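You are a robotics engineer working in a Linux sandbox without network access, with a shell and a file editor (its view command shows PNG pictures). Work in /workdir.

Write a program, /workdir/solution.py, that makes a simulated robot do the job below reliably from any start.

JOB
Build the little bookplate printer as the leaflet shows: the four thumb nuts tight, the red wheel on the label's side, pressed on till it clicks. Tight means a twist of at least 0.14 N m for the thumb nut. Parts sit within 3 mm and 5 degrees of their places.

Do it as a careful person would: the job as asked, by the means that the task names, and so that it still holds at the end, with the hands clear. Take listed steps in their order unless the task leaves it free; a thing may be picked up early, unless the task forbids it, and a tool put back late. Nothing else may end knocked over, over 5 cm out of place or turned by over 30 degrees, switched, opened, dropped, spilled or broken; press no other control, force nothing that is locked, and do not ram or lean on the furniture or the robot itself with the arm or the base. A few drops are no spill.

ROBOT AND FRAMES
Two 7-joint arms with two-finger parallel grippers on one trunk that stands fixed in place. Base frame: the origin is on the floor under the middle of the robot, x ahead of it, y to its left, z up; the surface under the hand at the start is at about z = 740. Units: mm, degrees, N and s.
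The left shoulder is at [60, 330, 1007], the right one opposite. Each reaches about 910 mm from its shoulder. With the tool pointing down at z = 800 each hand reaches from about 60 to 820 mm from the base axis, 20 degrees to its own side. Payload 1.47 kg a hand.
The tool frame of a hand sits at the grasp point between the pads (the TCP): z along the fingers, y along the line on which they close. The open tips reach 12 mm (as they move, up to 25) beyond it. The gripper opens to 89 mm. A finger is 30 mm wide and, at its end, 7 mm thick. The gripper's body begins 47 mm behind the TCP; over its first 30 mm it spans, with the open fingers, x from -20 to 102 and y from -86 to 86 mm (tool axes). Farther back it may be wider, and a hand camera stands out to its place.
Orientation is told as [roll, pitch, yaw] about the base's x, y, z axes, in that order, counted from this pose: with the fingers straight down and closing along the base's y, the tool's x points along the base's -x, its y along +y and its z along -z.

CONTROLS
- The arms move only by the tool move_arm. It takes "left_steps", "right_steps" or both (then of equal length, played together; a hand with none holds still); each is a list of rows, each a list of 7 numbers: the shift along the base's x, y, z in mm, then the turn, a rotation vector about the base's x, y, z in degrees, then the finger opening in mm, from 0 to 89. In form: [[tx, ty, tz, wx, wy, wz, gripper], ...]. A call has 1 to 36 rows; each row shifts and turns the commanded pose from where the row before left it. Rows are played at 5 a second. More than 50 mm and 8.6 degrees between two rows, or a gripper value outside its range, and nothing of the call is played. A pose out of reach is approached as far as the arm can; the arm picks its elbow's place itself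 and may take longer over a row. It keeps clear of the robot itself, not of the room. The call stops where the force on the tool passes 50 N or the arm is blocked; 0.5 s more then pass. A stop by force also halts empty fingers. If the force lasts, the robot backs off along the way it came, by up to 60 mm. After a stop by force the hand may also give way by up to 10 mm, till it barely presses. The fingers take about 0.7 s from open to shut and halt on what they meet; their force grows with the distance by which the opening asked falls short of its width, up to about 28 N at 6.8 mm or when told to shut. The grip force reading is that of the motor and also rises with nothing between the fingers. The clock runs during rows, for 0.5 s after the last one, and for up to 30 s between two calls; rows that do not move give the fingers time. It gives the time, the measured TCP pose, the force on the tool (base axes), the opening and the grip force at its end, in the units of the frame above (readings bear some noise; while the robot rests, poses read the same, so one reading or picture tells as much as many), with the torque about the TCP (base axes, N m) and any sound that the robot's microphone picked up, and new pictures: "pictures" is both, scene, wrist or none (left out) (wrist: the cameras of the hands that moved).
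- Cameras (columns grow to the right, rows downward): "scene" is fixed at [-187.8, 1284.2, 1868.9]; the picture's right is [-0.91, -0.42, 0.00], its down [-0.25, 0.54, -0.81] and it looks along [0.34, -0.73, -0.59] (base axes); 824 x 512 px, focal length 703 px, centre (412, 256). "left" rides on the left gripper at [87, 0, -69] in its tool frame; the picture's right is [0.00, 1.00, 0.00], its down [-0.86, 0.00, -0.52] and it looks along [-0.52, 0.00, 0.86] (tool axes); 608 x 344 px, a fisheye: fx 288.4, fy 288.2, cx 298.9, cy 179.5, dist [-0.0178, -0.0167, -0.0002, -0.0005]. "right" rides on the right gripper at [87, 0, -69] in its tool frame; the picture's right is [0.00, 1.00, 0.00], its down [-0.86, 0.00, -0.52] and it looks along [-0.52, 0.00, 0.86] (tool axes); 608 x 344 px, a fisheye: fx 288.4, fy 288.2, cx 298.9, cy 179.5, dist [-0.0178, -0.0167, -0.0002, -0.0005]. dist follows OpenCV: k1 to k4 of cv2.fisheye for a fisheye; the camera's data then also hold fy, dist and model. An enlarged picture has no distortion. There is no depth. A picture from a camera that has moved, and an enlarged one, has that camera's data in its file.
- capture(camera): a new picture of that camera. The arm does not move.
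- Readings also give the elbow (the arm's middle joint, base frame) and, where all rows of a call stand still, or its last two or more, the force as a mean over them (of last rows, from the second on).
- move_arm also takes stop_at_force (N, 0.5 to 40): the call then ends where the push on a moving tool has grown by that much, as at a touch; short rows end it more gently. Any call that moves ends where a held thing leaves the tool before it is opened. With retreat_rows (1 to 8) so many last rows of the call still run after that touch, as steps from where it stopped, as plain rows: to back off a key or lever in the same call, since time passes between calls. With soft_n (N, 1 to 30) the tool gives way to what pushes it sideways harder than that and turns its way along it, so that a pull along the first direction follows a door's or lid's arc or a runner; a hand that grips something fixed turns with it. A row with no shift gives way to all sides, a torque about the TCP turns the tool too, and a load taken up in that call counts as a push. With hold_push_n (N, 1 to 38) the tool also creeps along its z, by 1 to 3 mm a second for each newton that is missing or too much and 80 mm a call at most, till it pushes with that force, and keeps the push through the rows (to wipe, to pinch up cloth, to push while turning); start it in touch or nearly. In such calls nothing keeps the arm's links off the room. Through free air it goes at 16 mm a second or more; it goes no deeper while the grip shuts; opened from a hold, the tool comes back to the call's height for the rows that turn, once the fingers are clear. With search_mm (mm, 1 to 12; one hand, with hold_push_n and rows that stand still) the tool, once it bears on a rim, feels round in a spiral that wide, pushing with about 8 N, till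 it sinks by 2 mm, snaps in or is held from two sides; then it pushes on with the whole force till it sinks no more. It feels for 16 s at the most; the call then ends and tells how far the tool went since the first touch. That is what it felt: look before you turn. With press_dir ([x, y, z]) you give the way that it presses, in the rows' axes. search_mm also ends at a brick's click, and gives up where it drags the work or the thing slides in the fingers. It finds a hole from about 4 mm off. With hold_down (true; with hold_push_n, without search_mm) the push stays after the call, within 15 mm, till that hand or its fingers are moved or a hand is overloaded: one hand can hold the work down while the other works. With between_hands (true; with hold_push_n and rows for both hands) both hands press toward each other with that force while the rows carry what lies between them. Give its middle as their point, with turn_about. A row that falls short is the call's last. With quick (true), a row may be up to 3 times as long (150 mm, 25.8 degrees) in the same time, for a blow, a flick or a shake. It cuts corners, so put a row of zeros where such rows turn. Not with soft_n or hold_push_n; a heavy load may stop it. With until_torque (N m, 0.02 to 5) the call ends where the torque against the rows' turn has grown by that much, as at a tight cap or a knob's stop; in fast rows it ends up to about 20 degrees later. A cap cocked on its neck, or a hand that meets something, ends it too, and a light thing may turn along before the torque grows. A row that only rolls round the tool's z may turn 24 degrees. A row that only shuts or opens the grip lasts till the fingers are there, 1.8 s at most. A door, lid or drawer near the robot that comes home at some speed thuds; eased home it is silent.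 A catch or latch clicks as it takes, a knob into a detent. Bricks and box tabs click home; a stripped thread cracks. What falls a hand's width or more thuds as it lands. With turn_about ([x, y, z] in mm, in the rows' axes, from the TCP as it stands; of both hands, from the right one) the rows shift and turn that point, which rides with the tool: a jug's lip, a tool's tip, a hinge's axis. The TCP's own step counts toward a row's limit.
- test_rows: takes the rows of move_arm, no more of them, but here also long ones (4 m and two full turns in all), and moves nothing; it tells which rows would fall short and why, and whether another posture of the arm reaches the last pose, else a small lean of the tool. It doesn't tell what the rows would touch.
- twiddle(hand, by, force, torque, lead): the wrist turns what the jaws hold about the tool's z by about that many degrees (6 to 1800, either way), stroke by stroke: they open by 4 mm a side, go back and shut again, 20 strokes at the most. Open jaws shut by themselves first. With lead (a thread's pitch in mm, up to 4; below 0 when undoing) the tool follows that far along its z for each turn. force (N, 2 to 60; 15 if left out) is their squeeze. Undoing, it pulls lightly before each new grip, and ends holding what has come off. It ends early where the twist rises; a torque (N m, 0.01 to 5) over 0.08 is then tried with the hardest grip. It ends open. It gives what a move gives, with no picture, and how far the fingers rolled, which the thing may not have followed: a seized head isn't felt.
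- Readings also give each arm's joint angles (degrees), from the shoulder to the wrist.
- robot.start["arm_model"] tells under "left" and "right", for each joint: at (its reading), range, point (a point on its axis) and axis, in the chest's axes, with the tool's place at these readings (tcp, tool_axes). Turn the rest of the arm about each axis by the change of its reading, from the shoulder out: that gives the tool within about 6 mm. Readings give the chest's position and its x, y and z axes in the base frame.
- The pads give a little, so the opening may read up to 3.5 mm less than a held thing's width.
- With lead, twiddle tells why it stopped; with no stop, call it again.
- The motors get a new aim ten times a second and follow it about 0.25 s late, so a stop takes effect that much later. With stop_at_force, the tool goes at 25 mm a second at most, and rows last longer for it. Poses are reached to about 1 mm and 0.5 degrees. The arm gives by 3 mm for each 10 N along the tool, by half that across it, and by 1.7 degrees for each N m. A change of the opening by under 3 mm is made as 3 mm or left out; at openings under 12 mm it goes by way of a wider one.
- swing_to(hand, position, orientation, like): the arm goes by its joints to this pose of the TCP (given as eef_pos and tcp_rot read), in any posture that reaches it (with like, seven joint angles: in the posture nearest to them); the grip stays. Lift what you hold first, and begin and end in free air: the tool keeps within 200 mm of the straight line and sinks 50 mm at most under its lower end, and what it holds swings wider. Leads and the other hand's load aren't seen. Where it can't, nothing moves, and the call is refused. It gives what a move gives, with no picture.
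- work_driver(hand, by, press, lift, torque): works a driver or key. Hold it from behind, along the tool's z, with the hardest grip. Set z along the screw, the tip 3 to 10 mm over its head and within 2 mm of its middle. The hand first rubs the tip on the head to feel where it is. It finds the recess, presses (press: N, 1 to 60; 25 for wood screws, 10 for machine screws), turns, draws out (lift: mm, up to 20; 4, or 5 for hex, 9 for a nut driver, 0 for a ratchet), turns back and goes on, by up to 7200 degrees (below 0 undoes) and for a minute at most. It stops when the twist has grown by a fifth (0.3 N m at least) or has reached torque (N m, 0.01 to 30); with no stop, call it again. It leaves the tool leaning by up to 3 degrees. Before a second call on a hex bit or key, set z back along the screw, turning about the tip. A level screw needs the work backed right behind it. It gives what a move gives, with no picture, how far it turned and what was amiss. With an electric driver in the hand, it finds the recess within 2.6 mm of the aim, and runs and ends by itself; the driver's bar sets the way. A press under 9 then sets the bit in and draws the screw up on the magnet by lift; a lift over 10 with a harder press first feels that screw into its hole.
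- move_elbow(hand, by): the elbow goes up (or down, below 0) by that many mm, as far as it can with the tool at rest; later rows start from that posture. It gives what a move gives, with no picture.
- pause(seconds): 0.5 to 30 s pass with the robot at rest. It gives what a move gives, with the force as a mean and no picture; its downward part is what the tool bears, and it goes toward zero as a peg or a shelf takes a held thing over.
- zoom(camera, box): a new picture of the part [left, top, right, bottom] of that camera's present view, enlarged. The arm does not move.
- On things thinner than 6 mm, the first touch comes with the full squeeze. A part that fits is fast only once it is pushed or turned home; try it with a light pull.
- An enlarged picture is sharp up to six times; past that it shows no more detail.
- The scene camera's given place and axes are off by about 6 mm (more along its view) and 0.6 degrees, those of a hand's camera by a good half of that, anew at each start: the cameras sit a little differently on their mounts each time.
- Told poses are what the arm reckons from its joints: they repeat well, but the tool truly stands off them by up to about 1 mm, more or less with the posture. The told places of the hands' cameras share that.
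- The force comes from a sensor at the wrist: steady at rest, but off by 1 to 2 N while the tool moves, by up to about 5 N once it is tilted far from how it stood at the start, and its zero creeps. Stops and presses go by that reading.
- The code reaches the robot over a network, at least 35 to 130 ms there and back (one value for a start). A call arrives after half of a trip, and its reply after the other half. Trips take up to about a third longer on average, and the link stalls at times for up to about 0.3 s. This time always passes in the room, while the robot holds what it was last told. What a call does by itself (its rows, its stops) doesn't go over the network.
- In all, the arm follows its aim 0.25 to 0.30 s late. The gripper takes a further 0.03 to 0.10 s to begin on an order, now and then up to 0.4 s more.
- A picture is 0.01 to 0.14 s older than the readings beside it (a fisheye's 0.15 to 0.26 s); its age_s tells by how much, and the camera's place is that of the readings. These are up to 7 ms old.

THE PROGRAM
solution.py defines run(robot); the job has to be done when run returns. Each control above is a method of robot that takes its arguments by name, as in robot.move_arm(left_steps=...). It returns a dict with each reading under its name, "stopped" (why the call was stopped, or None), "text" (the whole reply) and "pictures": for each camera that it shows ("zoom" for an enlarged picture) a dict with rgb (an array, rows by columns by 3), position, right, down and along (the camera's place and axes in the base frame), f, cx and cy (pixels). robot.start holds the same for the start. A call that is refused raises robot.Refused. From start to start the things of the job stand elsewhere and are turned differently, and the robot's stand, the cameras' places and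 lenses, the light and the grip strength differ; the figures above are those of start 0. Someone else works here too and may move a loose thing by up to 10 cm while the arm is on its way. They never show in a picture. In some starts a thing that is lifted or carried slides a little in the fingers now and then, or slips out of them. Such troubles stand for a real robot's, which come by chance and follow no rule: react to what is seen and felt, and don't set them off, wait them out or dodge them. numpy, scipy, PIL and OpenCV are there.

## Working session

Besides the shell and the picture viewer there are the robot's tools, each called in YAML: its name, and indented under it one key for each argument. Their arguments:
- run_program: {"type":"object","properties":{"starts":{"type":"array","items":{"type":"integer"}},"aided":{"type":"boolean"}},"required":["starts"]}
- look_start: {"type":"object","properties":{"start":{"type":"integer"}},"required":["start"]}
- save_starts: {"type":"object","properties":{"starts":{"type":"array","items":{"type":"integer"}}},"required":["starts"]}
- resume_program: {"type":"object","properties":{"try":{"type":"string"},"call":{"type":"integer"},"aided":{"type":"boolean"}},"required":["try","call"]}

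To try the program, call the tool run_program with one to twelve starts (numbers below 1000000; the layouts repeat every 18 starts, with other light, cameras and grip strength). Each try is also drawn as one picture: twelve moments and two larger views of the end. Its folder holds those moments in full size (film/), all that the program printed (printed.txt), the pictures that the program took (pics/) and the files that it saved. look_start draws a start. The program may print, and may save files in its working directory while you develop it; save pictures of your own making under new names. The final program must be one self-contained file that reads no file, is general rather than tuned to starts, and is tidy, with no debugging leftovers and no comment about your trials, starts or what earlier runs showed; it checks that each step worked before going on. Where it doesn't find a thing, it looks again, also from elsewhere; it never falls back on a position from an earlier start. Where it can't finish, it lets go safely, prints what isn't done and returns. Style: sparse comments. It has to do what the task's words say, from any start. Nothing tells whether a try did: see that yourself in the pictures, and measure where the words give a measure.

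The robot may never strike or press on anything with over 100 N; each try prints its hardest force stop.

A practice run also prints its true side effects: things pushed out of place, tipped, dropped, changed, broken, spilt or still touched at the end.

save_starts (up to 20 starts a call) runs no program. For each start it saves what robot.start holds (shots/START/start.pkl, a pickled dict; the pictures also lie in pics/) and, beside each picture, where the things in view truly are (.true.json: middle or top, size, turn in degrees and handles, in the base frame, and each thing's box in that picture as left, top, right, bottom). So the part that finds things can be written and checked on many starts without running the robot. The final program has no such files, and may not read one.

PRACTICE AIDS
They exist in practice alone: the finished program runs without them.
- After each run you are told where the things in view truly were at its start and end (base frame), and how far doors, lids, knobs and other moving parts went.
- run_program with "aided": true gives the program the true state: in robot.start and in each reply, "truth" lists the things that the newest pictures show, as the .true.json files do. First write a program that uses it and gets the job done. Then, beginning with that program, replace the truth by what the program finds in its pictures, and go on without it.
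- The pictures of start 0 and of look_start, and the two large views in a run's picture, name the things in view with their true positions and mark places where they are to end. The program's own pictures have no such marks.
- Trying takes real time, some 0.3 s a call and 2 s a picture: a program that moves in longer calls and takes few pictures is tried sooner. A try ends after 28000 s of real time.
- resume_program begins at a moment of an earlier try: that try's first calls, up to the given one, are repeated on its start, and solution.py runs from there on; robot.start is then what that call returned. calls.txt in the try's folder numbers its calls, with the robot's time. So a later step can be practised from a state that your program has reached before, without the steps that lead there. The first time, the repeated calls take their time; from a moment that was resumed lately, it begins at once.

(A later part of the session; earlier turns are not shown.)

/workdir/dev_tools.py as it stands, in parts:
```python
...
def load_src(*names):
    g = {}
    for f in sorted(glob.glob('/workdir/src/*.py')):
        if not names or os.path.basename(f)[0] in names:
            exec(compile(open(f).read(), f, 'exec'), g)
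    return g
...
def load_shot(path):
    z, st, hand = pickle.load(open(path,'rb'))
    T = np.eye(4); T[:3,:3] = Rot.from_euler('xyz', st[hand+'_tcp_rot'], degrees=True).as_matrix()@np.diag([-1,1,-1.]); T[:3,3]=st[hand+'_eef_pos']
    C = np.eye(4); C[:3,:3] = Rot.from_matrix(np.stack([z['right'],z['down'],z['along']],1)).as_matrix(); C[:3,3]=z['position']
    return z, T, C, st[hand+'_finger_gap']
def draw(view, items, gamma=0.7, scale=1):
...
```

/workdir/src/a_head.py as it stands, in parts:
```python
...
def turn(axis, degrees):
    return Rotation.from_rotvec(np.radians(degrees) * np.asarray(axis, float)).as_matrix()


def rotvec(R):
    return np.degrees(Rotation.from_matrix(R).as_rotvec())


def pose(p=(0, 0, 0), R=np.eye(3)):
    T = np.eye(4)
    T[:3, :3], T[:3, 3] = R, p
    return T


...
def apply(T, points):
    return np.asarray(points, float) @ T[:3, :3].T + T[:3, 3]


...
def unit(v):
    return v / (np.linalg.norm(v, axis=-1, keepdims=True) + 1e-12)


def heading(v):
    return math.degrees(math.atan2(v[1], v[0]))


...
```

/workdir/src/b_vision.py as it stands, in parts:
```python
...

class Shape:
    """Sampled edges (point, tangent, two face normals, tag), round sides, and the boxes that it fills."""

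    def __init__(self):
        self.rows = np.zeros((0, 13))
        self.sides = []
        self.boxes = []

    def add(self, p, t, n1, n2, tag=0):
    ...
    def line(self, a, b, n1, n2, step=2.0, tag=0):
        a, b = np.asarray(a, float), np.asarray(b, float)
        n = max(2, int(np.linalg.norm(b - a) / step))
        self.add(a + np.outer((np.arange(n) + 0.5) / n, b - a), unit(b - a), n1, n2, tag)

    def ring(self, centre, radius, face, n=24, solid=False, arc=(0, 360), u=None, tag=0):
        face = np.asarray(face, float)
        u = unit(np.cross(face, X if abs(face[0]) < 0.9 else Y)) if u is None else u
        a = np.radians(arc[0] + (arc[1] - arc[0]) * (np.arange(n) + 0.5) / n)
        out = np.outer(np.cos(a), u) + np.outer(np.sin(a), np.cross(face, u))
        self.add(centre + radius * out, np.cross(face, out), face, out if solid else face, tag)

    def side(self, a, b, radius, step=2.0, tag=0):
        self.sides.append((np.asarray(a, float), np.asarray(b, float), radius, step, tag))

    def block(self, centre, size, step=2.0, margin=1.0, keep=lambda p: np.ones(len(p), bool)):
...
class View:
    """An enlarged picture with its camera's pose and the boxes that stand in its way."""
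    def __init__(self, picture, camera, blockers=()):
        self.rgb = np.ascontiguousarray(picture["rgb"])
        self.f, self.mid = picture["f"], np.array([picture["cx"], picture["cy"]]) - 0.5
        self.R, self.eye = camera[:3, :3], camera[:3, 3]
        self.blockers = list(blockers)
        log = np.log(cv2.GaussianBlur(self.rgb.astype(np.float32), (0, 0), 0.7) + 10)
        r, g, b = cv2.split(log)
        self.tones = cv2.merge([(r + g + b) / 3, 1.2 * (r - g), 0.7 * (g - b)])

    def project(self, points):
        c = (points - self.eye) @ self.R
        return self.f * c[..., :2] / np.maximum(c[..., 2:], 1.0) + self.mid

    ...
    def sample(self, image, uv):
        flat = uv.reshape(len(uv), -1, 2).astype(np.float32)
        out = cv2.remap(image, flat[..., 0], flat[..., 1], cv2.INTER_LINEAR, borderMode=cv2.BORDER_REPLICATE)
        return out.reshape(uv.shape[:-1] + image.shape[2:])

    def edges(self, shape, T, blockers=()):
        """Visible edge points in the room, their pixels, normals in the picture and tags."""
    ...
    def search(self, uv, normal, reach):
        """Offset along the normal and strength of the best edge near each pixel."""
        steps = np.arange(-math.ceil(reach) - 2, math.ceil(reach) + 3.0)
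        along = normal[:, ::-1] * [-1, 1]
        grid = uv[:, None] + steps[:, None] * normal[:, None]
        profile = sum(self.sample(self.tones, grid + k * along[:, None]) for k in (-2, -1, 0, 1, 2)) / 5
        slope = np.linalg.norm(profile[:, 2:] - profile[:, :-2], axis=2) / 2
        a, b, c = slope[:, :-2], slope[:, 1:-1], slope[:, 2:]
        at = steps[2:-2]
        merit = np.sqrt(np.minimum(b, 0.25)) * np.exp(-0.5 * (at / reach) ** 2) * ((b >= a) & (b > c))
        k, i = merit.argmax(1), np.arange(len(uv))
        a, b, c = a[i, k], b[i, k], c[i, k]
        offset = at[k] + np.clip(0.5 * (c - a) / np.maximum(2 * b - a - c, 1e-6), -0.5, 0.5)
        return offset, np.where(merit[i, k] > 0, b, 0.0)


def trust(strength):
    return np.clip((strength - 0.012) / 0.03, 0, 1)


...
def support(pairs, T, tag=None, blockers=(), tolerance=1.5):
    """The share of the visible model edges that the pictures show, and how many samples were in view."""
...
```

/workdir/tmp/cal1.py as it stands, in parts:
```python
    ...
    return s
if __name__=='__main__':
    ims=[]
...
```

View /workdir/tmp/a.png

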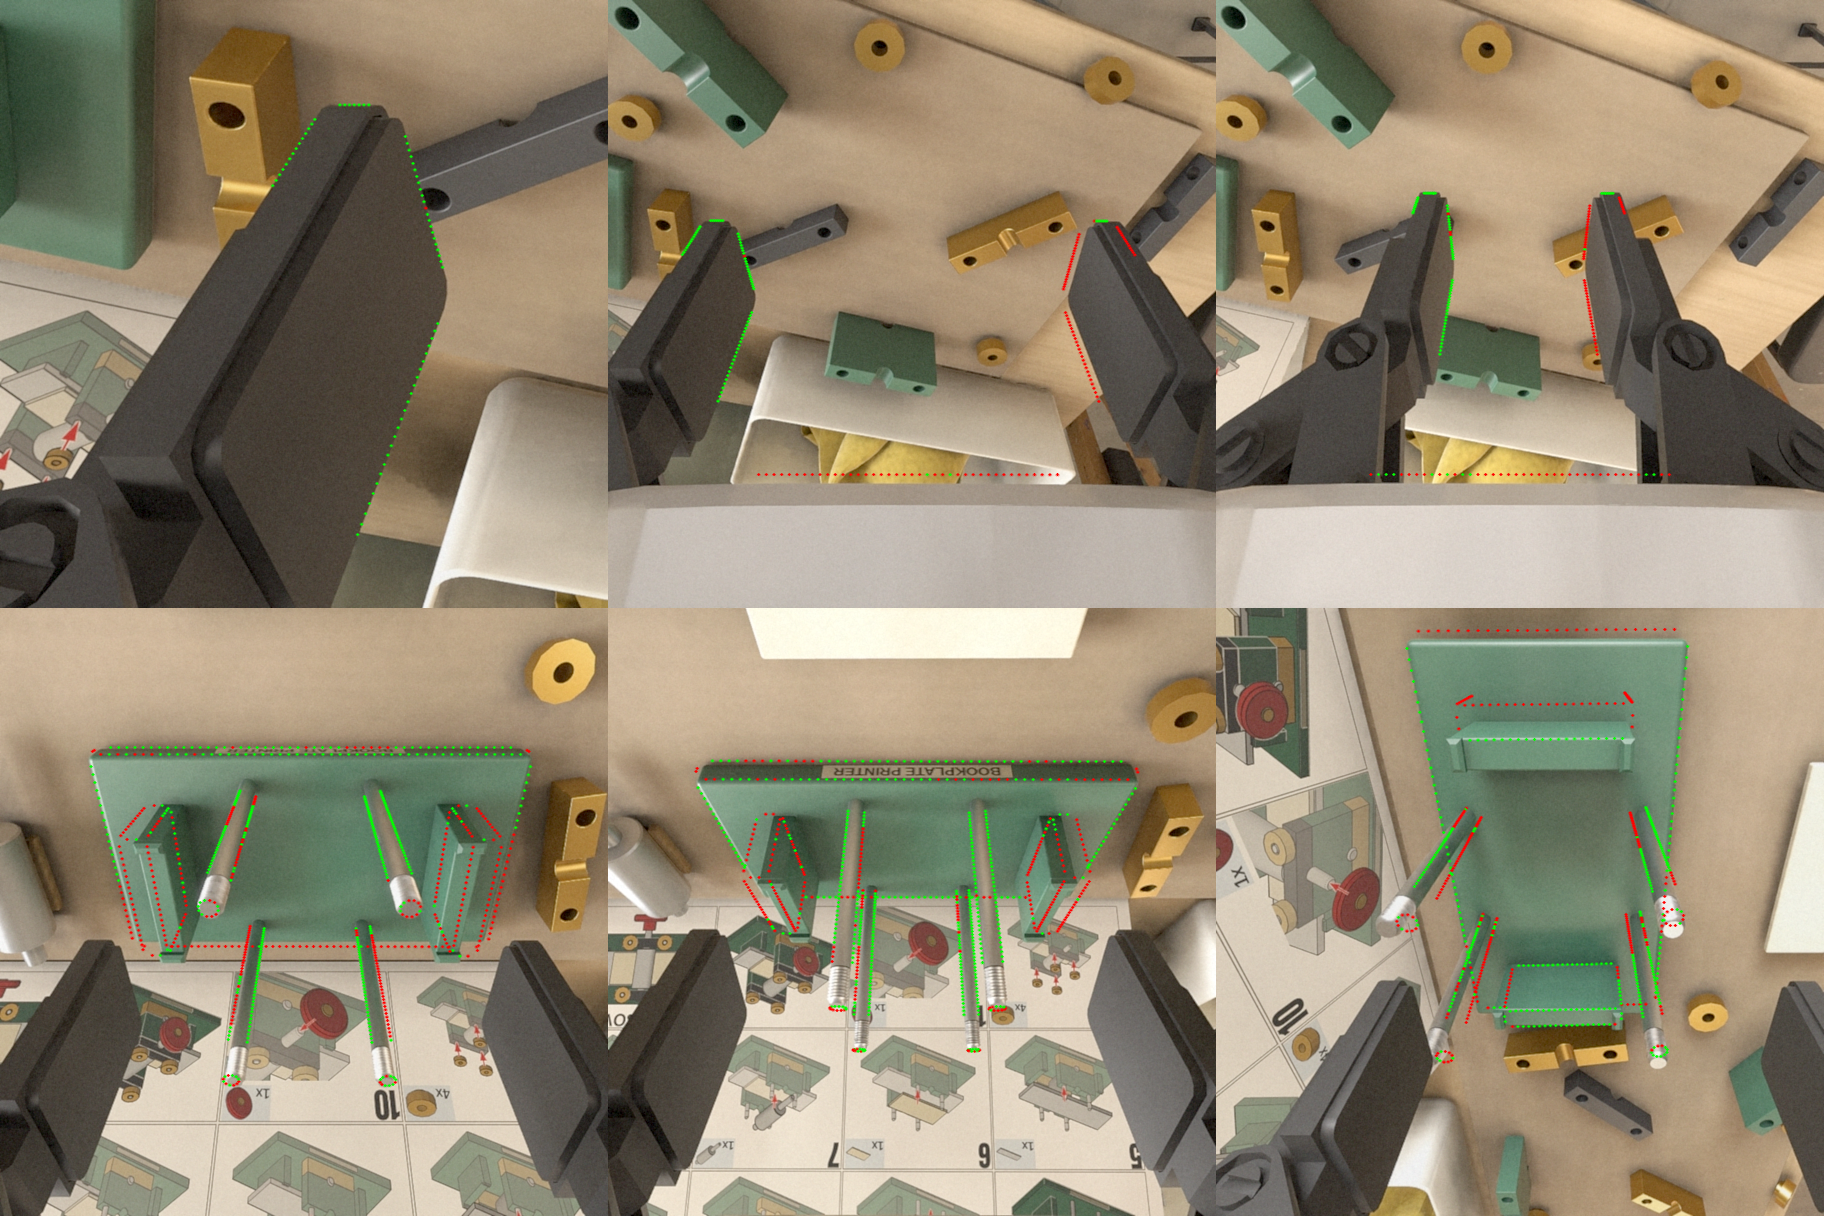

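```bash
cd /workdir && cat > tmp/cal2.py <<'EOF'
import sys; sys.path.insert(0,'/workdir')
from dev_tools import *
globals().update(load_src('a','b'))
np.set_printoptions(precision=2,suppress=True,linewidth=170)
def tip(g): return np.interp(g,[0,16,26,32,40,50,58,70,88.7],[24.3,25.2,25.1,24.7,24.0,22.7,21.0,18.4,12.3])
Q=dict(xo=16,yo=7,zt=0,zr=-1,xr=-15,px=21,pz=-46,dg89=0,dg40=0,dg16=0,dt89=0,dt40=0, rx=30,ry=42,rr=4,rh=112,tr=3,sx=70,st=12,sl=68,sh=38,L=210,W=116,H=12)
Q={k:v+0.013 for k,v in Q.items()}; Q0=dict(Q)
SIG=dict(zt=0.05,H=1,px=5,pz=5,dg89=0.3,dg40=0.3,dg16=0.3,xo=1,yo=1,xr=1,zr=1,L=0.2,W=0.2)
def finger(g,q):
    key=89 if g>60 else 40 if g>30 else 16
    s=Shape(); t=tip(g)+q.get('dt%d'%key,0); g=g+q['dg%d'%key]
    for sg in (-1,1):
        y=sg*g/2
        s.line([q['xo'],y+sg*q['yo'],t-4],[q['xo'],y+sg*q['yo'],t-(14.1 if g>60 else 11.1)],X,X,0.7,1)
        s.line([q['xo']-1,y+sg*2.7,t+q['zt']-1],[q['xo']-1,y+sg*6.3,t+q['zt']-1],X,X,0.5,2)
        if g>30:
            s.line([11.1,y,t+q['zr']],[-11,y,t+q['zr']],X,X,1,3)
            s.line([q['xr'],y,t-5],[q['xr'],y,t-30.1],X,X,1,4)
    if g>60: s.line([q['px'],-20.1,q['pz']],[q['px'],20,q['pz']],X,X,1,5)
    return s
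def base(q):
    s=Shape(); s.block([0,0,q['H']/2],[q['L'],q['W'],q['H']],4.1,4)
    for a in(-1,1):
        for b in(-1,1): s.side([a*q['rx'],b*q['ry'],16],[a*q['rx'],b*q['ry'],109],q['rr'],2.2); s.ring([a*q['rx'],b*q['ry'],q['rh']],q['tr'],Z,12)
        s.block([a*q['sx'],0,q['H']+q['sh']/2],[q['st'],q['sl'],q['sh']],3.3,4.2)
    return s
truth={0:(535,-60),3:(485,-10),4:(480,73.4)}
obs=[]; Es={}; Bs={}
for s in (0,3,4):
    Bs[s]=pose([*truth[s],749],turn(Z,-90))
    for h in ('left','right'):
        nom=[]
        for n in ['f89','f40','f16','fa','fb']+['b%d'%k for k in range(8)]:
            z,T,C,g=load_shot(f'/workdir/runs/007_start{s}/{h}_{n}.pkl')
            obs.append(dict(s=s,h=h,n=n,v=View(z,C),T=T,C=C,g=g,D=np.eye(4))); nom.append(inv(T)@C)
        E=pose(np.mean([e[:3,3] for e in nom],0),Rotation.from_matrix([e[:3,:3] for e in nom]).mean().as_matrix())
        print(s,h,E[:3,3],np.std([e[:3,3] for e in nom],0),np.degrees(np.arctan2(-E[0,2],E[2,2])))
        for o in obs[-13:]: o['T']=o['C']@inv(E)
        Es[s,h]=E
E0=dict(Es)
def tw(x): return pose(x[:3],turn(x[3:],1))
def untw(D): return np.append(D[:3,3],rotvec(D[:3,:3]))
def setcam(o,E,D):
    C=E if o['n'][0]=='f' else o['T']@D@E
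    o['v'].R,o['v'].eye=C[:3,:3],C[:3,3]
    o['v'].blockers=[] if o['n'][0]=='f' else [(o['T']@pose([0,sg*62,-20]),np.array([18,19,35.])) for sg in(-1,1)]
# init by fingers
for (s,h),E in Es.items():
    pr=[]
    for o in obs:
        if (o['s'],o['h'])==(s,h) and o['n'] in('f89','f40','f16'): setcam(o,E,None); pr.append((o['v'],finger(o['g'],Q)))
    T=fit(pr,np.eye(4),[3,3,3,.4,.4,.4],(16,16,12,8,5,3,2)); Es[s,h]=inv(T)@E; print('finger',s,h,untw(T),support(pr,T))
names=list(Q); idx={}; n=len(names)
for k in Es: idx['E',k]=n; n+=6
for k in Bs: idx['B',k]=n; n+=6
for i,o in enumerate(obs): idx['D',i]=n; n+=6
for it,reach in enumerate((12,10,8,6,5,4,3,3,2,2,2,2)):
    Hm=np.zeros((n,n)); gv=np.zeros(n); bs=base(Q); dq=[base({**Q,k:Q[k]+1e-4}) for k in names]; res=[]
    for i,o in enumerate(obs):
        E=Es[o['s'],o['h']]; v=o['v']; setcam(o,E,o['D']); f=o['n'][0]=='f'
        sh=finger(o['g'],Q) if f else bs; T=np.eye(4) if f else Bs[o['s']]
        p,uv,nr,tg=v.edges(sh,T)
        if not len(p): continue
        off,st=v.search(uv,nr,reach); J=np.zeros((len(p),n))
        for j,k in enumerate(names):
            if f!=(j<12): continue
            p2=v.edges(finger(o['g'],{**Q,k:Q[k]+1e-4}) if f else dq[j],T)[1]
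            if len(p2)==len(p): J[:,j]=((p2-uv)*nr).sum(1)*1e4
        for j in range(6):
            e=np.zeros(6); e[j]=1e-3
            setcam(o,tw(e)@E,o['D']); J[:,idx['E',(o['s'],o['h'])]+j]=((v.project(p)-uv)*nr).sum(1)*1e3
            if not f:
                setcam(o,E,o['D']@tw(e)); J[:,idx['D',i]+j]=((v.project(p)-uv)*nr).sum(1)*1e3
                setcam(o,E,o['D']); J[:,idx['B',o['s']]+j]=((v.project(apply(T@tw(e)@inv(T),p))-uv)*nr).sum(1)*1e3
        setcam(o,E,o['D'])
        w=0.5*trust(st)/(1+(off/(0.5*reach))**2)**2; Hm+=J.T@(w[:,None]*J); gv+=J.T@(w*off); res.append(np.median(np.abs(off)))
    def prior(i0,val,sig):
        sig=np.atleast_1d(sig).astype(float); ii=np.arange(i0,i0+len(sig)); Hm[ii,ii]+=1/sig**2; gv[ii]-=val/sig**2
    for j,k in enumerate(names): prior(j,Q[k]-Q0[k],SIG.get(k,3))
    for k in Es: prior(idx['E',k],untw(Es[k]@inv(E0[k])),[4,4,4,.5,.5,.5])
    for k in Bs: prior(idx['B',k],untw(inv(pose([*truth[k],749],turn(Z,-90)))@Bs[k]),[1,1,.1,.01,.01,.1])
    for i,o in enumerate(obs): prior(idx['D',i],untw(o['D']),[.4,.4,.4,.06,.06,.06])
    x=np.linalg.solve(Hm,gv)
    for j,k in enumerate(names): Q[k]+=x[j]
    for k in Es: Es[k]=tw(x[idx['E',k]:][:6])@Es[k]
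    for k in Bs: Bs[k]=Bs[k]@tw(x[idx['B',k]:][:6])
    for i,o in enumerate(obs): o['D']=o['D']@tw(x[idx['D',i]:][:6])
print(np.mean(res),{k:round(float(v),2) for k,v in Q.items()})
for k in Es: print(k,Es[k][:3,3],rotvec(Es[k][:3,:3]@E0[k][:3,:3].T))
for k in Bs: print(k,Bs[k][:3,3],heading(Bs[k][:3,0]))
for o in obs[:26]:
    if o['n'][0]=='b': print(o['h'],o['n'],o['T'][:3,:3]@untw(o['D'])[:3],o['T'][:3,:3]@untw(o['D'])[3:])
for (s,h),E in Es.items():
    pr=[]
    for o in obs:
        if (o['s'],o['h'])==(s,h) and o['n'] in('f89','f40','f16'): setcam(o,E0[s,h],None); pr.append((o['v'],finger(o['g'],Q)))
    T=fit(pr,np.eye(4),[3,3,3,.4,.4,.4],(16,16,12,8,5,3,2)); print('finger only err',s,h,untw(inv(T)@E0[s,h]@inv(E)),support(pr,T))
ims=[]
for o in [obs[i] for i in (5,8,12)]:
    setcam(o,Es[o['s'],o['h']],o['D']); ims.append(draw(o['v'],[(base(Q),Bs[o['s']])]))
cv2.imwrite('/workdir/tmp/a.png',np.hstack(ims))
pickle.dump((Es,Q),open('/workdir/tmp/cal.pkl','wb'))
EOF
time python3 tmp/cal2.py
```

```text
0 left [ 86.08  -0.25 -69.3 ] [0.72 0.67 0.15] 31.090549363483987
0 right [ 86.02   0.51 -68.99] [1.02 0.87 0.19] 31.113761477881788
3 left [ 87.19  -0.12 -69.46] [0.62 0.67 0.15] 31.11122368421523
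3 right [ 86.92  -0.68 -69.13] [0.83 0.8  0.19] 31.082618230970738
4 left [ 86.18   0.14 -69.34] [0.63 0.58 0.12] 31.167321080572076
4 right [ 86.5    0.63 -69.12] [0.7  0.79 0.15] 31.151728622111
finger 0 left [ 1.77  0.57 -1.36 -0.13 -1.16 -0.02] (0.9755128071197039, 338)
finger 0 right [-5.18  1.64  6.51 -0.16  0.55  0.25] (0.9414569773882099, 338)
finger 3 left [ 1.69  1.8  -2.   -0.23 -0.85 -0.03] (0.9810999648634499, 338)
finger 3 right [-3.79 -0.12  4.57  0.02  0.61 -0.02] (0.9704142011834319, 338)
finger 4 left [-1.53  1.01  2.85  0.06  0.33 -0.04] (0.9377864518109158, 338)
finger 4 right [ 2.04  0.35 -2.23  0.26 -1.29 -0.04] (0.95725153183796, 338)
0.2920112206767767 {'xo': 16.33, 'yo': 6.76, 'zt': 0.01, 'zr': -0.65, 'xr': -14.44, 'px': -7.42, 'pz': -35.24, 'dg89': 0.12, 'dg40': 0.17, 'dg16': 0.22, 'dt89': 0.06, 'dt40': 0.03, 'rx': 30.07, 'ry': 43.08, 'rr': 3.88, 'rh': 110.46, 'tr': 3.02, 'sx': 68.15, 'st': 11.58, 'sl': 67.21, 'sh': 39.49, 'L': 209.98, 'W': 115.55, 'H': 10.78}
(0, 'left') [ 84.24  -0.46 -67.63] [0.17 0.19 0.06]
(0, 'right') [ 91.41  -1.98 -75.32] [-0.04 -0.08 -0.44]
(3, 'left') [ 85.99  -1.16 -66.8 ] [ 0.33 -0.18  0.22]
(3, 'right') [ 90.88  -0.37 -73.77] [0.08 0.01 0.02]
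(4, 'left') [ 88.35  -0.44 -72.43] [ 0.09 -0.08  0.19]
(4, 'right') [ 84.65  -0.26 -66.66] [-0.37  0.11 -0.06]
0 [536.04 -60.21 748.96] -89.99993468131017
3 [484.58 -10.58 749.15] -89.98815731312757
4 [481.25  74.15 748.96] -90.1061319197852
left b0 [ 0.41 -0.18  0.03] [ 0.04 -0.03 -0.05]
left b1 [-0.55 -0.62 -0.25] [ 0.03  0.06 -0.  ]
left b2 [0.47 0.18 0.09] [-0.   -0.04  0.01]
left b3 [-0.08  0.12 -0.29] [ 0.01 -0.05  0.  ]
left b4 [0.11 0.35 0.01] [ 0.04 -0.04  0.01]
left b5 [-0.23  0.07 -0.12] [ 0.03 -0.04  0.04]
left b6 [-0.65 -0.11 -0.29] [-0.   -0.01  0.  ]
left b7 [-0.33 -0.45 -0.63] [ 0.03 -0.04 -0.  ]
right b0 [0.52 0.39 0.25] [ 0.01 -0.02 -0.07]
right b1 [-0.17  0.43  0.47] [ 0.03 -0.01 -0.01]
right b2 [0.58 0.14 0.25] [ 0.03 -0.07 -0.02]
right b3 [ 0.53 -0.32  0.2 ] [ 0.03 -0.04 -0.  ]
right b4 [ 0.33 -0.36  0.1 ] [ 0.   -0.05 -0.01]
right b5 [ 0.07 -0.26  0.11] [ 0.03 -0.03  0.02]
right b6 [-0.63  0.05  0.33] [ 0.04 -0.01  0.04]
right b7 [-0.53  0.6   0.33] [ 0.01 -0.07  0.03]
finger only err 0 left [ 0.04 -0.04 -0.93 -0.05  0.06 -0.07] (0.7406591523063959, 338)
finger only err 0 right [0.02 0.04 0.05 0.09 0.06 0.07] (0.878698224852071, 338)
finger only err 3 left [-0.01 -0.06  0.   -0.12  0.21 -0.12] (0.9819057885359025, 338)
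finger only err 3 right [-0.03 -0.01  0.07 -0.04  0.16 -0.02] (1.0, 338)
finger only err 4 left [-0.1  -0.03  0.1  -0.11  0.07 -0.06] (0.9909178149065322, 338)
finger only err 4 right [ 0.01  0.05 -0.17  0.28  0.09  0.14] (0.9345812665177344, 338)
real	0m17.953s
user	0m33.966s
sys	0m0.428s
```

```bash
cd /workdir && cat > tmp/c3.py <<'EOF'
import sys; sys.path.insert(0,'/workdir')
from dev_tools import *
globals().update(load_src('a','b'))
np.set_printoptions(precision=2,suppress=True,linewidth=170)
for s in (0,3):
  for h in ('left','right'):
    for n in ['f89','f40','f16']+['b%d'%k for k in (0,1,3,5,6,7)]:
        z,T,C,g=load_shot(f'/workdir/runs/007_start{s}/{h}_{n}.pkl')
        E=inv(T)@C
        print(s,h,n,'tool',E[:3,3],'base',T[:3,:3]@(E[:3,3]-[86.6,0,-69.25]),rotvec(E[:3,:3]))
EOF
python3 tmp/c3.py | cut -c1-100
```

```text
0 left f89 tool [ 85.56   0.09 -69.15] base [ 0.95  0.43 -0.1 ] [-24.36 -24.37  87.54]
0 left f40 tool [ 85.6   -0.4  -69.25] base [ 1.07 -0.04 -0.  ] [-24.3  -24.34  87.56]
0 left f16 tool [ 85.44  -0.45 -69.5 ] base [ 1.24 -0.03  0.25] [-24.34 -24.3   87.58]
0 left b0 tool [ 85.64   0.15 -69.35] base [0.96 0.15 0.1 ] [-24.29 -24.33  87.53]
0 left b1 tool [ 85.73  -0.07 -69.1 ] base [ 0.85 -0.08  0.24] [-24.36 -24.35  87.52]
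0 left b3 tool [ 86.3   -1.35 -69.4 ] base [1.35 0.3  0.15] [-24.43 -24.25  87.59]
0 left b5 tool [ 87.16  -0.95 -69.15] base [ 1.07  0.27 -0.1 ] [-24.48 -24.41  87.59]
0 left b6 tool [ 87.88   0.04 -69.45] base [1.22 0.4  0.2 ] [-24.46 -24.45  87.5 ]
0 left b7 tool [ 86.62   1.34 -69.54] base [1.34 0.02 0.3 ] [-24.42 -24.43  87.59]
0 right f89 tool [ 85.3    0.59 -69.05] base [ 1.42  0.11 -0.2 ] [-24.36 -24.38  87.54]
0 right f40 tool [ 85.19   0.62 -69.24] base [1.54 0.1  0.01] [-24.27 -24.36  87.55]
0 right f16 tool [ 85.21   0.62 -69.05] base [ 1.52  0.11 -0.2 ] [-24.35 -24.36  87.54]
0 right b0 tool [ 85.3    0.07 -68.8 ] base [ 1.3   0.07 -0.45] [-24.37 -24.33  87.53]
0 right b1 tool [ 85.37   0.08 -68.42] base [ 1.46  0.08 -0.24] [-24.37 -24.33  87.58]
0 right b3 tool [ 86.47   1.71 -69.05] base [ 1.71 -0.14 -0.2 ] [-24.36 -24.42  87.55]
0 right b5 tool [ 87.61   1.14 -68.9 ] base [ 1.52 -0.09 -0.35] [-24.41 -24.47  87.49]
0 right b6 tool [ 88.39  -0.62 -69.15] base [ 1.89 -0.02 -0.1 ] [-24.47 -24.42  87.58]
0 right b7 tool [ 86.74  -1.59 -68.99] base [ 1.59 -0.14 -0.25] [-24.41 -24.34  87.56]
3 left f89 tool [ 87.46  -0.46 -69.65] base [-0.65 -0.73  0.4 ] [-24.39 -24.26  87.59]
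3 left f40 tool [ 87.8   -0.62 -69.45] base [-0.92 -1.    0.2 ] [-24.46 -24.25  87.54]
3 left f16 tool [ 87.58  -0.6  -69.25] base [-0.72 -0.9   0.  ] [-24.47 -24.24  87.54]
3 left b0 tool [ 87.4  -1.  -69.5] base [-0.8  -1.    0.25] [-24.46 -24.25  87.55]
3 left b1 tool [ 87.14  -0.47 -69.35] base [-0.54 -0.47 -0.14] [-24.4  -24.33  87.58]
3 left b3 tool [ 87.4   0.8 -69.6] base [-0.8  -0.8   0.35] [-24.5  -24.4   87.55]
3 left b5 tool [ 86.68   1.1  -69.45] base [-0.73 -0.83  0.2 ] [-24.46 -24.41  87.48]
3 left b6 tool [ 85.78   0.56 -69.35] base [-0.58 -0.8   0.1 ] [-24.36 -24.44  87.51]
3 left b7 tool [ 86.    -0.78 -69.3 ] base [-0.78 -0.6   0.05] [-24.33 -24.46  87.5 ]
3 right f89 tool [ 87.39  -1.1  -69.21] base [-1.12 -0.76 -0.05] [-24.38 -24.26  87.52]
3 right f40 tool [ 87.64  -1.16 -68.96] base [-1.37 -0.73 -0.3 ] [-24.35 -24.26  87.51]
3 right f16 tool [ 87.52  -0.96 -68.84] base [-1.19 -0.6  -0.4 ] [-24.36 -24.33  87.51]
3 right b0 tool [ 87.7   -0.93 -68.91] base [-1.1  -0.92 -0.35] [-24.4  -24.33  87.5 ]
3 right b1 tool [ 87.69  -0.92 -69.6 ] base [-1.14 -0.92 -0.14] [-24.41 -24.26  87.58]
3 right b3 tool [ 85.87  -1.09 -69.15] base [-1.09 -0.74 -0.1 ] [-24.26 -24.37  87.48]
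3 right b5 tool [ 85.23  -0.66 -69.15] base [-1.44 -0.51 -0.1 ] [-24.33 -24.4   87.48]
3 right b6 tool [ 85.86   1.06 -69.31] base [-1.05 -0.74  0.05] [-24.46 -24.43  87.52]
3 right b7 tool [ 87.45   1.29 -69.21] base [-1.28 -0.86 -0.05] [-24.55 -24.39  87.51]
```

```bash
cd /workdir && python3 - <<'EOF'
s=open('src/b_vision.py').read()
s=s.replace('''        log = np.log(cv2.GaussianBlur(self.rgb.astype(np.float32), (0, 0), 0.7) + 10)
        r, g, b = cv2.split(log)
        self.tones = cv2.merge([(r + g + b) / 3, 1.2 * (r - g), 0.7 * (g - b)])
''','''        self.smooth = cv2.GaussianBlur(self.rgb.astype(np.float32), (0, 0), 0.7) + 10
''')
s=s.replace('''        profile = sum(self.sample(self.tones, grid + k * along[:, None]) for k in (-2, -1, 0, 1, 2)) / 5
        slope = np.linalg.norm(profile[:, 2:] - profile[:, :-2], axis=2) / 2
''','''        profile = sum(self.sample(self.smooth, grid + k * along[:, None]) for k in (-2, -1, 0, 1, 2))
        profile = (profile / profile.mean(1, keepdims=True)) @ TONES
        slope = np.linalg.norm(profile[:, 2:] - profile[:, :-2], axis=2) / 2
''')
s=s.replace('''class Shape:''','''TONES = np.array([[1 / 3, 1.2, 0], [1 / 3, -1.2, 0.7], [1 / 3, 0, -0.7]], np.float32)


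class Shape:''')
open('src/b_vision.py','w').write(s)
s=open('tmp/cal2.py').read()
s=s.replace("        for o in obs[-13:]: o['T']=o['C']@inv(E)\n","        E=pose([86.6,0,-69.25],turn(Y,-31.1)@turn(Z,90))\n")
s=s.replace("        print(s,h,E[:3,3]","        if 0: print(s,h,E[:3,3]")
s=s.replace("    if g>60: s.line([q['px']","    if 0: s.line([q['px']")
s=s.replace("for o in obs[:26]:","for o in obs[:13]:")
s=s.replace("ry=42","ry=43").replace("sx=70","sx=68").replace("sh=38","sh=39")
open('tmp/cal2.py','w').write(s)
EOF
python3 tmp/cal2.py
```

```text
finger 0 left [ 2.24  0.76 -1.6  -0.05 -0.1   0.02] (0.9886277496014666, 298)
finger 0 right [-4.49  1.17  6.47 -0.11 -0.09  0.34] (1.0, 298)
finger 3 left [ 1.08  1.8  -1.9  -0.11 -0.08 -0.02] (0.9823904163485405, 298)
finger 3 right [-4.05  0.39  4.71 -0.03 -0.09  0.03] (1.0, 298)
finger 4 left [-1.13  0.87  3.49 -0.   -0.07 -0.08] (0.9895018819194512, 298)
finger 4 right [ 2.19 -0.38 -2.52  0.19 -0.03 -0.  ] (0.9932885906040269, 298)
0.24996751398803332 {'xo': 15.66, 'yo': 7.15, 'zt': -0.01, 'zr': -1.15, 'xr': -15.02, 'px': 21.01, 'pz': -45.99, 'dg89': 0.86, 'dg40': 0.42, 'dg16': 0.03, 'dt89': -0.29, 'dt40': -0.09, 'rx': 30.12, 'ry': 43.15, 'rr': 3.92, 'rh': 111.9, 'tr': 2.97, 'sx': 68.34, 'st': 11.37, 'sl': 67.73, 'sh': 39.0, 'L': 209.5, 'W': 115.58, 'H': 12.78}
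(0, 'left') [ 84.63  -0.48 -69.14] [0.14 0.16 0.04]
(0, 'right') [ 91.85  -1.99 -76.9 ] [-0.01 -0.12 -0.46]
(3, 'left') [ 86.43  -1.06 -68.15] [ 0.31 -0.31  0.19]
(3, 'right') [ 91.38  -0.34 -75.24] [ 0.07 -0.08 -0.04]
(4, 'left') [ 88.65  -0.42 -74.17] [ 0.11 -0.09  0.17]
(4, 'right') [ 84.97  -0.19 -68.19] [-0.34  0.04 -0.07]
0 [535.03 -60.18 748.88] -89.98869261725974
3 [485.55 -10.06 749.1 ] -90.00588736640002
4 [480.43  73.44 748.93] -90.09600559934654
left b0 [-0.42  0.01  0.03] [ 0.03 -0.   -0.04]
left b1 [-0.71 -0.46 -0.08] [ 0.01  0.04 -0.03]
left b2 [ 0.    0.14 -0.  ] [ 0.   -0.04 -0.01]
left b3 [-0.21 -0.12 -0.21] [-0.05 -0.02  0.02]
left b4 [-0.29  0.17  0.17] [ 0.03 -0.    0.02]
left b5 [-0.24  0.01 -0.  ] [0.06 0.01 0.03]
left b6 [-0.6   0.03 -0.03] [0.03 0.   0.03]
left b7 [ 0.02 -0.09 -0.14] [ 0.02 -0.05 -0.02]
finger only err 0 left [ 0.02 -0.05  0.04 -0.08 -0.   -0.07] (0.9907982873436588, 298)
finger only err 0 right [0.01 0.05 0.04 0.12 0.13 0.1 ] (0.9966442953020134, 298)
finger only err 3 left [ 0.01 -0.08  0.02 -0.17  0.3  -0.16] (0.9896488525723451, 298)
finger only err 3 right [-0.01 -0.01  0.09 -0.01  0.15  0.  ] (0.9966442953020134, 298)
finger only err 4 left [-0.08 -0.04  0.16 -0.1  -0.01 -0.08] (0.9972291841802982, 298)
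finger only err 4 right [-0.04  0.05  0.14  0.13 -0.08  0.1 ] (0.9865771812080537, 298)
```

View /workdir/tmp/a.png

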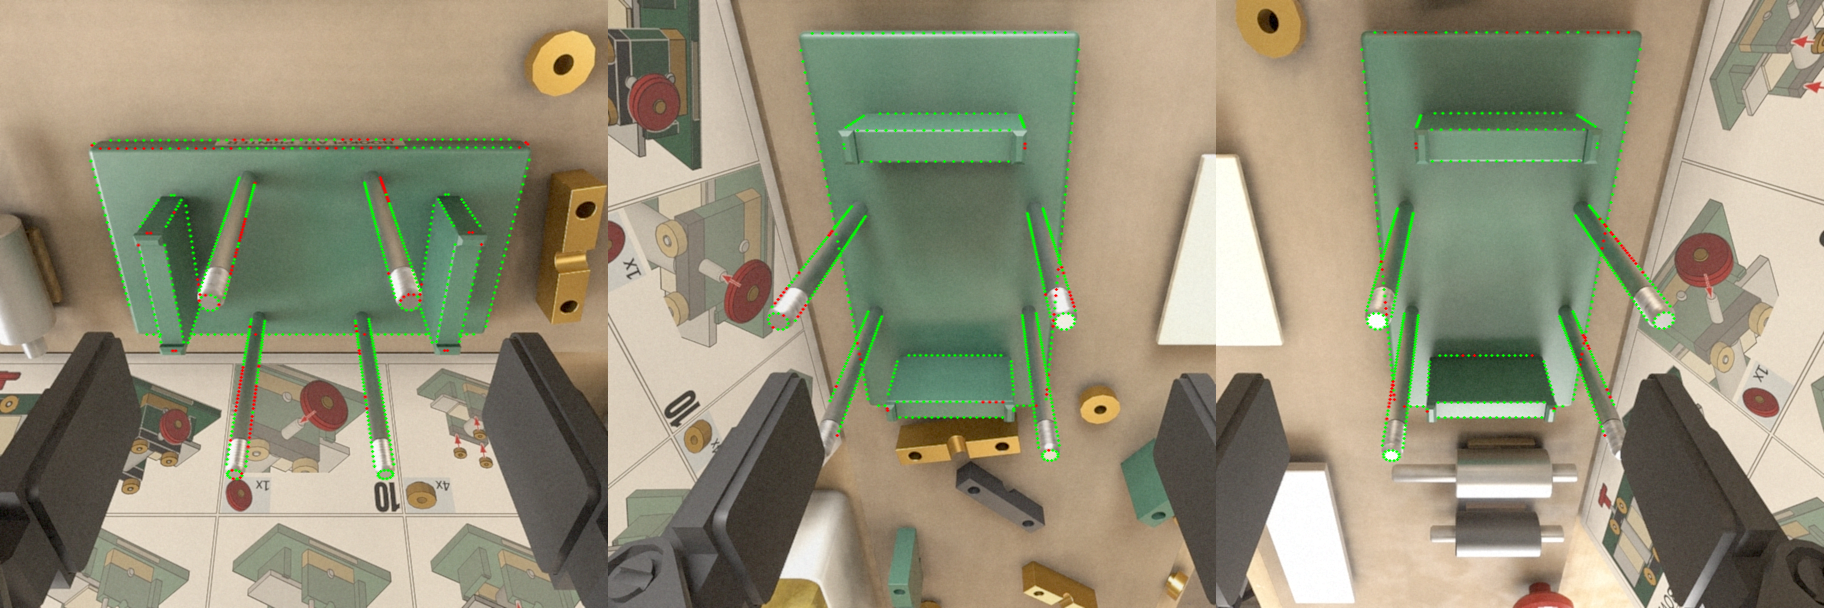

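```bash
cd /workdir && cat > tmp/geo.py <<'EOF'
import sys; sys.path.insert(0,'/workdir')
from dev_tools import *
globals().update(load_src('a','b'))
np.set_printoptions(precision=2,suppress=True,linewidth=170)
Es,_=pickle.load(open('/workdir/tmp/cal.pkl','rb'))
def V(run,name,hand,s=0):
    z,T,C,g=load_shot(f'/workdir/runs/{run}_start{s}/{name}.pkl')
    return View(z,T@Es[s,hand],[(T@pose([0,sg*(g/2+16),-20]),np.array([18,17,35.])) for sg in(-1,1)])
def pfit(views,make,Q,T,sig,reaches=(10,8,6,4,3,2,2,2),S={}):
    Q={k:v+0.0137 for k,v in Q.items()}; Q0=dict(Q); names=list(Q)
    for reach in reaches:
        T=fit([(v,make(Q)) for v in views],T,sig,(reach,))
        if not names: continue
        J=[];r=[];w=[]
        for v in views:
            p,uv,nr,tg=v.edges(make(Q),T)
            if not len(p): continue
            off,st=v.search(uv,nr,reach); Jv=np.zeros((len(p),len(names)))
            for j,k in enumerate(names):
                p2=v.edges(make({**Q,k:Q[k]+1e-4}),T)[1]
                if len(p2)==len(p): Jv[:,j]=((p2-uv)*nr).sum(1)*1e4
            J.append(Jv);r.append(off);w.append(0.5*trust(st)/(1+(off/(0.5*reach))**2)**2)
        J,r,w=np.vstack(J),np.concatenate(r),np.concatenate(w)
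        pr=np.diag([1/S.get(k,2)**2 for k in names])
        x=np.linalg.solve(J.T@(w[:,None]*J)+pr,J.T@(w*r)-pr@np.array([Q[k]-Q0[k] for k in names]))
        for j,k in enumerate(names): Q[k]+=x[j]
    print(T[:3,3],T[:3,2],round(heading(T[:3,0]),1),{k:round(float(v),2) for k,v in Q.items()},np.round(support([(v,make(Q)) for v in views],T),2))
    return make(Q),T
def bar(h,top,bottom):
    def make(q):
        s=Shape(); nr=q['nr']
        s.block([0,0,0],[84,16,h],1.5,keep=lambda p:~((abs(p[:,0])<7.4)&(((p[:,2]>h/2-.1)&top)|((p[:,2]<-h/2+.1)&bottom))))
        for sg,on in((1,top),(-1,bottom)):
            for a in(-1,1):
                s.ring([a*q['hx'],0,sg*h/2],q['hr'],sg*Z,20,tag=1)
                if on:
                    s.line([a*nr,-7.1,sg*h/2],[a*nr,7,sg*h/2],sg*Z,sg*Z,1.5,2)
                    s.ring([0,a*8,sg*(h/2+q['nz'])],nr,a*Y,12,arc=(-75,75),u=-sg*Z,tag=2)
        return s
    return make
def nut(q):
    s=Shape(); s.ring([0,0,6.5],q['r'],Z,36,True); s.ring([0,0,6.5-q['h']],q['r'],-Z,36,True); s.side([0,0,-2],[0,0,6],q['r']); s.ring([0,0,6.5],q['hr'],Z,20)
    return s
def roller(L):
    def make(q):
        s=Shape()
        for a in(-1,1): s.ring([0,0,a*q['b']],16,a*Z,36,True)
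        s.side([0,0,-28],[0,0,28.1],q['R']); s.side([0,0,-50.1],[0,0,-36],q['r']); s.side([0,0,36],[0,0,L-3.1],q['r'])
        s.ring([0,0,-53],q['r']-.5,-Z,16,True); s.ring([0,0,q['e']],q['r']-.5,Z,16,True); s.boxes.append((pose(),np.array([13,13,33.])))
        return s
    return make
def wheel(q):
    s=Shape(); s.ring([0,0,0],q['hub'],-Z,30,True); s.side([0,0,1],[0,0,8.1],q['hub'])
    s.ring([0,0,q['z1']],q['R'],-Z,60,True); s.ring([0,0,q['z2']],q['R'],unit(Z),60,True); s.ring([0,0,q['z3']],q['r3'],Z,60); s.ring([0,0,q['z4']],q['r4'],Z,20,True); s.ring([0,0,q['z0']],q['r3'],-Z,60,True)
    return s
if __name__=='__main__':
    ims=[]
    flat=[3,3,.01,.01,.01,3]
    v=V('006','bearing_side','left'); ims.append(draw(v,[pfit([v],bar(22,True,False),dict(hx=30,hr=4.7,nr=6.5,nz=0),pose([446,288,760],turn(Z,-40)),[3,3,1,.01,.01,3])]))
    v=V('006','block_side','left'); ims.append(draw(v,[pfit([v],bar(46,True,True),dict(hx=30,hr=4.7,nr=6.5,nz=0),pose([585,245,772],turn(Z,-90)),[3,3,1,.01,.01,3])]))
    v=V('006','cap_side','left'); ims.append(draw(v,[pfit([v],bar(16,False,True),dict(hx=30,hr=4.7,nr=6.5,nz=0),pose([398,392,748],turn(Z,-1)@turn(X,-90)),[3,1,3,.01,3,.01])]))
    vs=[V('006','nut_tilt','left'),V('006','nut_tilt2','left')]; r=pfit(vs,nut,dict(r=12.8,h=9,hr=4.3),pose([332,295,750],turn(Y,-44)),[3,3,3,5,5,.01],(16,16,12,8,6,4,3,3,3)); ims.append(draw(vs[1],[r]))
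    vs=[V('006','rollers','right'),V('007','right_b7','right'),V('007','right_b0','right')]
    ims.append(draw(vs[0],[pfit(vs,roller(53),dict(b=33,R=16,r=6,e=53),pose([550,-300,767],turn(Y,-90)),[1,3,3,1,.1,.01]),pfit(vs,roller(78),dict(b=33,R=16,r=6,e=78),pose([550,-225,767],turn(Y,-90)),[1,3,3,1,.1,.01])]))
    v=V('006','wheel','right'); ims.append(draw(v,[pfit([v],wheel,dict(hub=11,R=29,z0=14,z1=17,z2=24,z3=27,r3=26,z4=28,r4=7),pose([600,-422,749]),[1,1,.01,.01,.01,.01],(12,10,8,6,4,3,3,2,2))]))
    cv2.imwrite('/workdir/tmp/a.png',np.vstack([np.hstack(ims[:3]),np.hstack(ims[3:])]))
EOF
python3 tmp/geo.py
```

```text
[446.23 288.49 759.88] [-0. -0.  1.] -40.1 {'hx': 30.22, 'hr': 4.7, 'nr': 6.52, 'nz': -0.14} [  0.98 256.  ]
[585.65 245.14 771.43] [-0.  0.  1.] -89.9 {'hx': 30.26, 'hr': 4.69, 'nr': 6.86, 'nz': 0.27} [  0.99 290.  ]
[398.22 392.6  747.83] [0.01 1.   0.  ] -0.6 {'hx': 30.17, 'hr': 4.98, 'nr': 6.5, 'nz': 0.19} [  0.95 248.  ]
[332.28 294.72 750.92] [-0.7   0.01  0.72] 0.0 {'r': 12.8, 'h': 9.13, 'hr': 4.33} [  0.84 151.  ]
[ 549.2  -299.96  766.31] [-1. -0. -0.] -179.9 {'b': 32.94, 'R': 15.89, 'r': 5.3, 'e': 53.07} [  0.81 128.  ]
[ 549.14 -225.5   767.97] [-1.    0.01  0.  ] -0.4 {'b': 32.03, 'R': 16.6, 'r': 4.7, 'e': 78.03} [  0.84 185.  ]
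[ 602.44 -421.5   749.01] [0. 0. 1.] -0.0 {'hub': 11.1, 'R': 29.64, 'z0': 14.22, 'z1': 17.29, 'z2': 24.49, 'z3': 27.56, 'r3': 26.53, 'z4': 27.54, 'r4': 8.07} [  0.79 207.  ]
```

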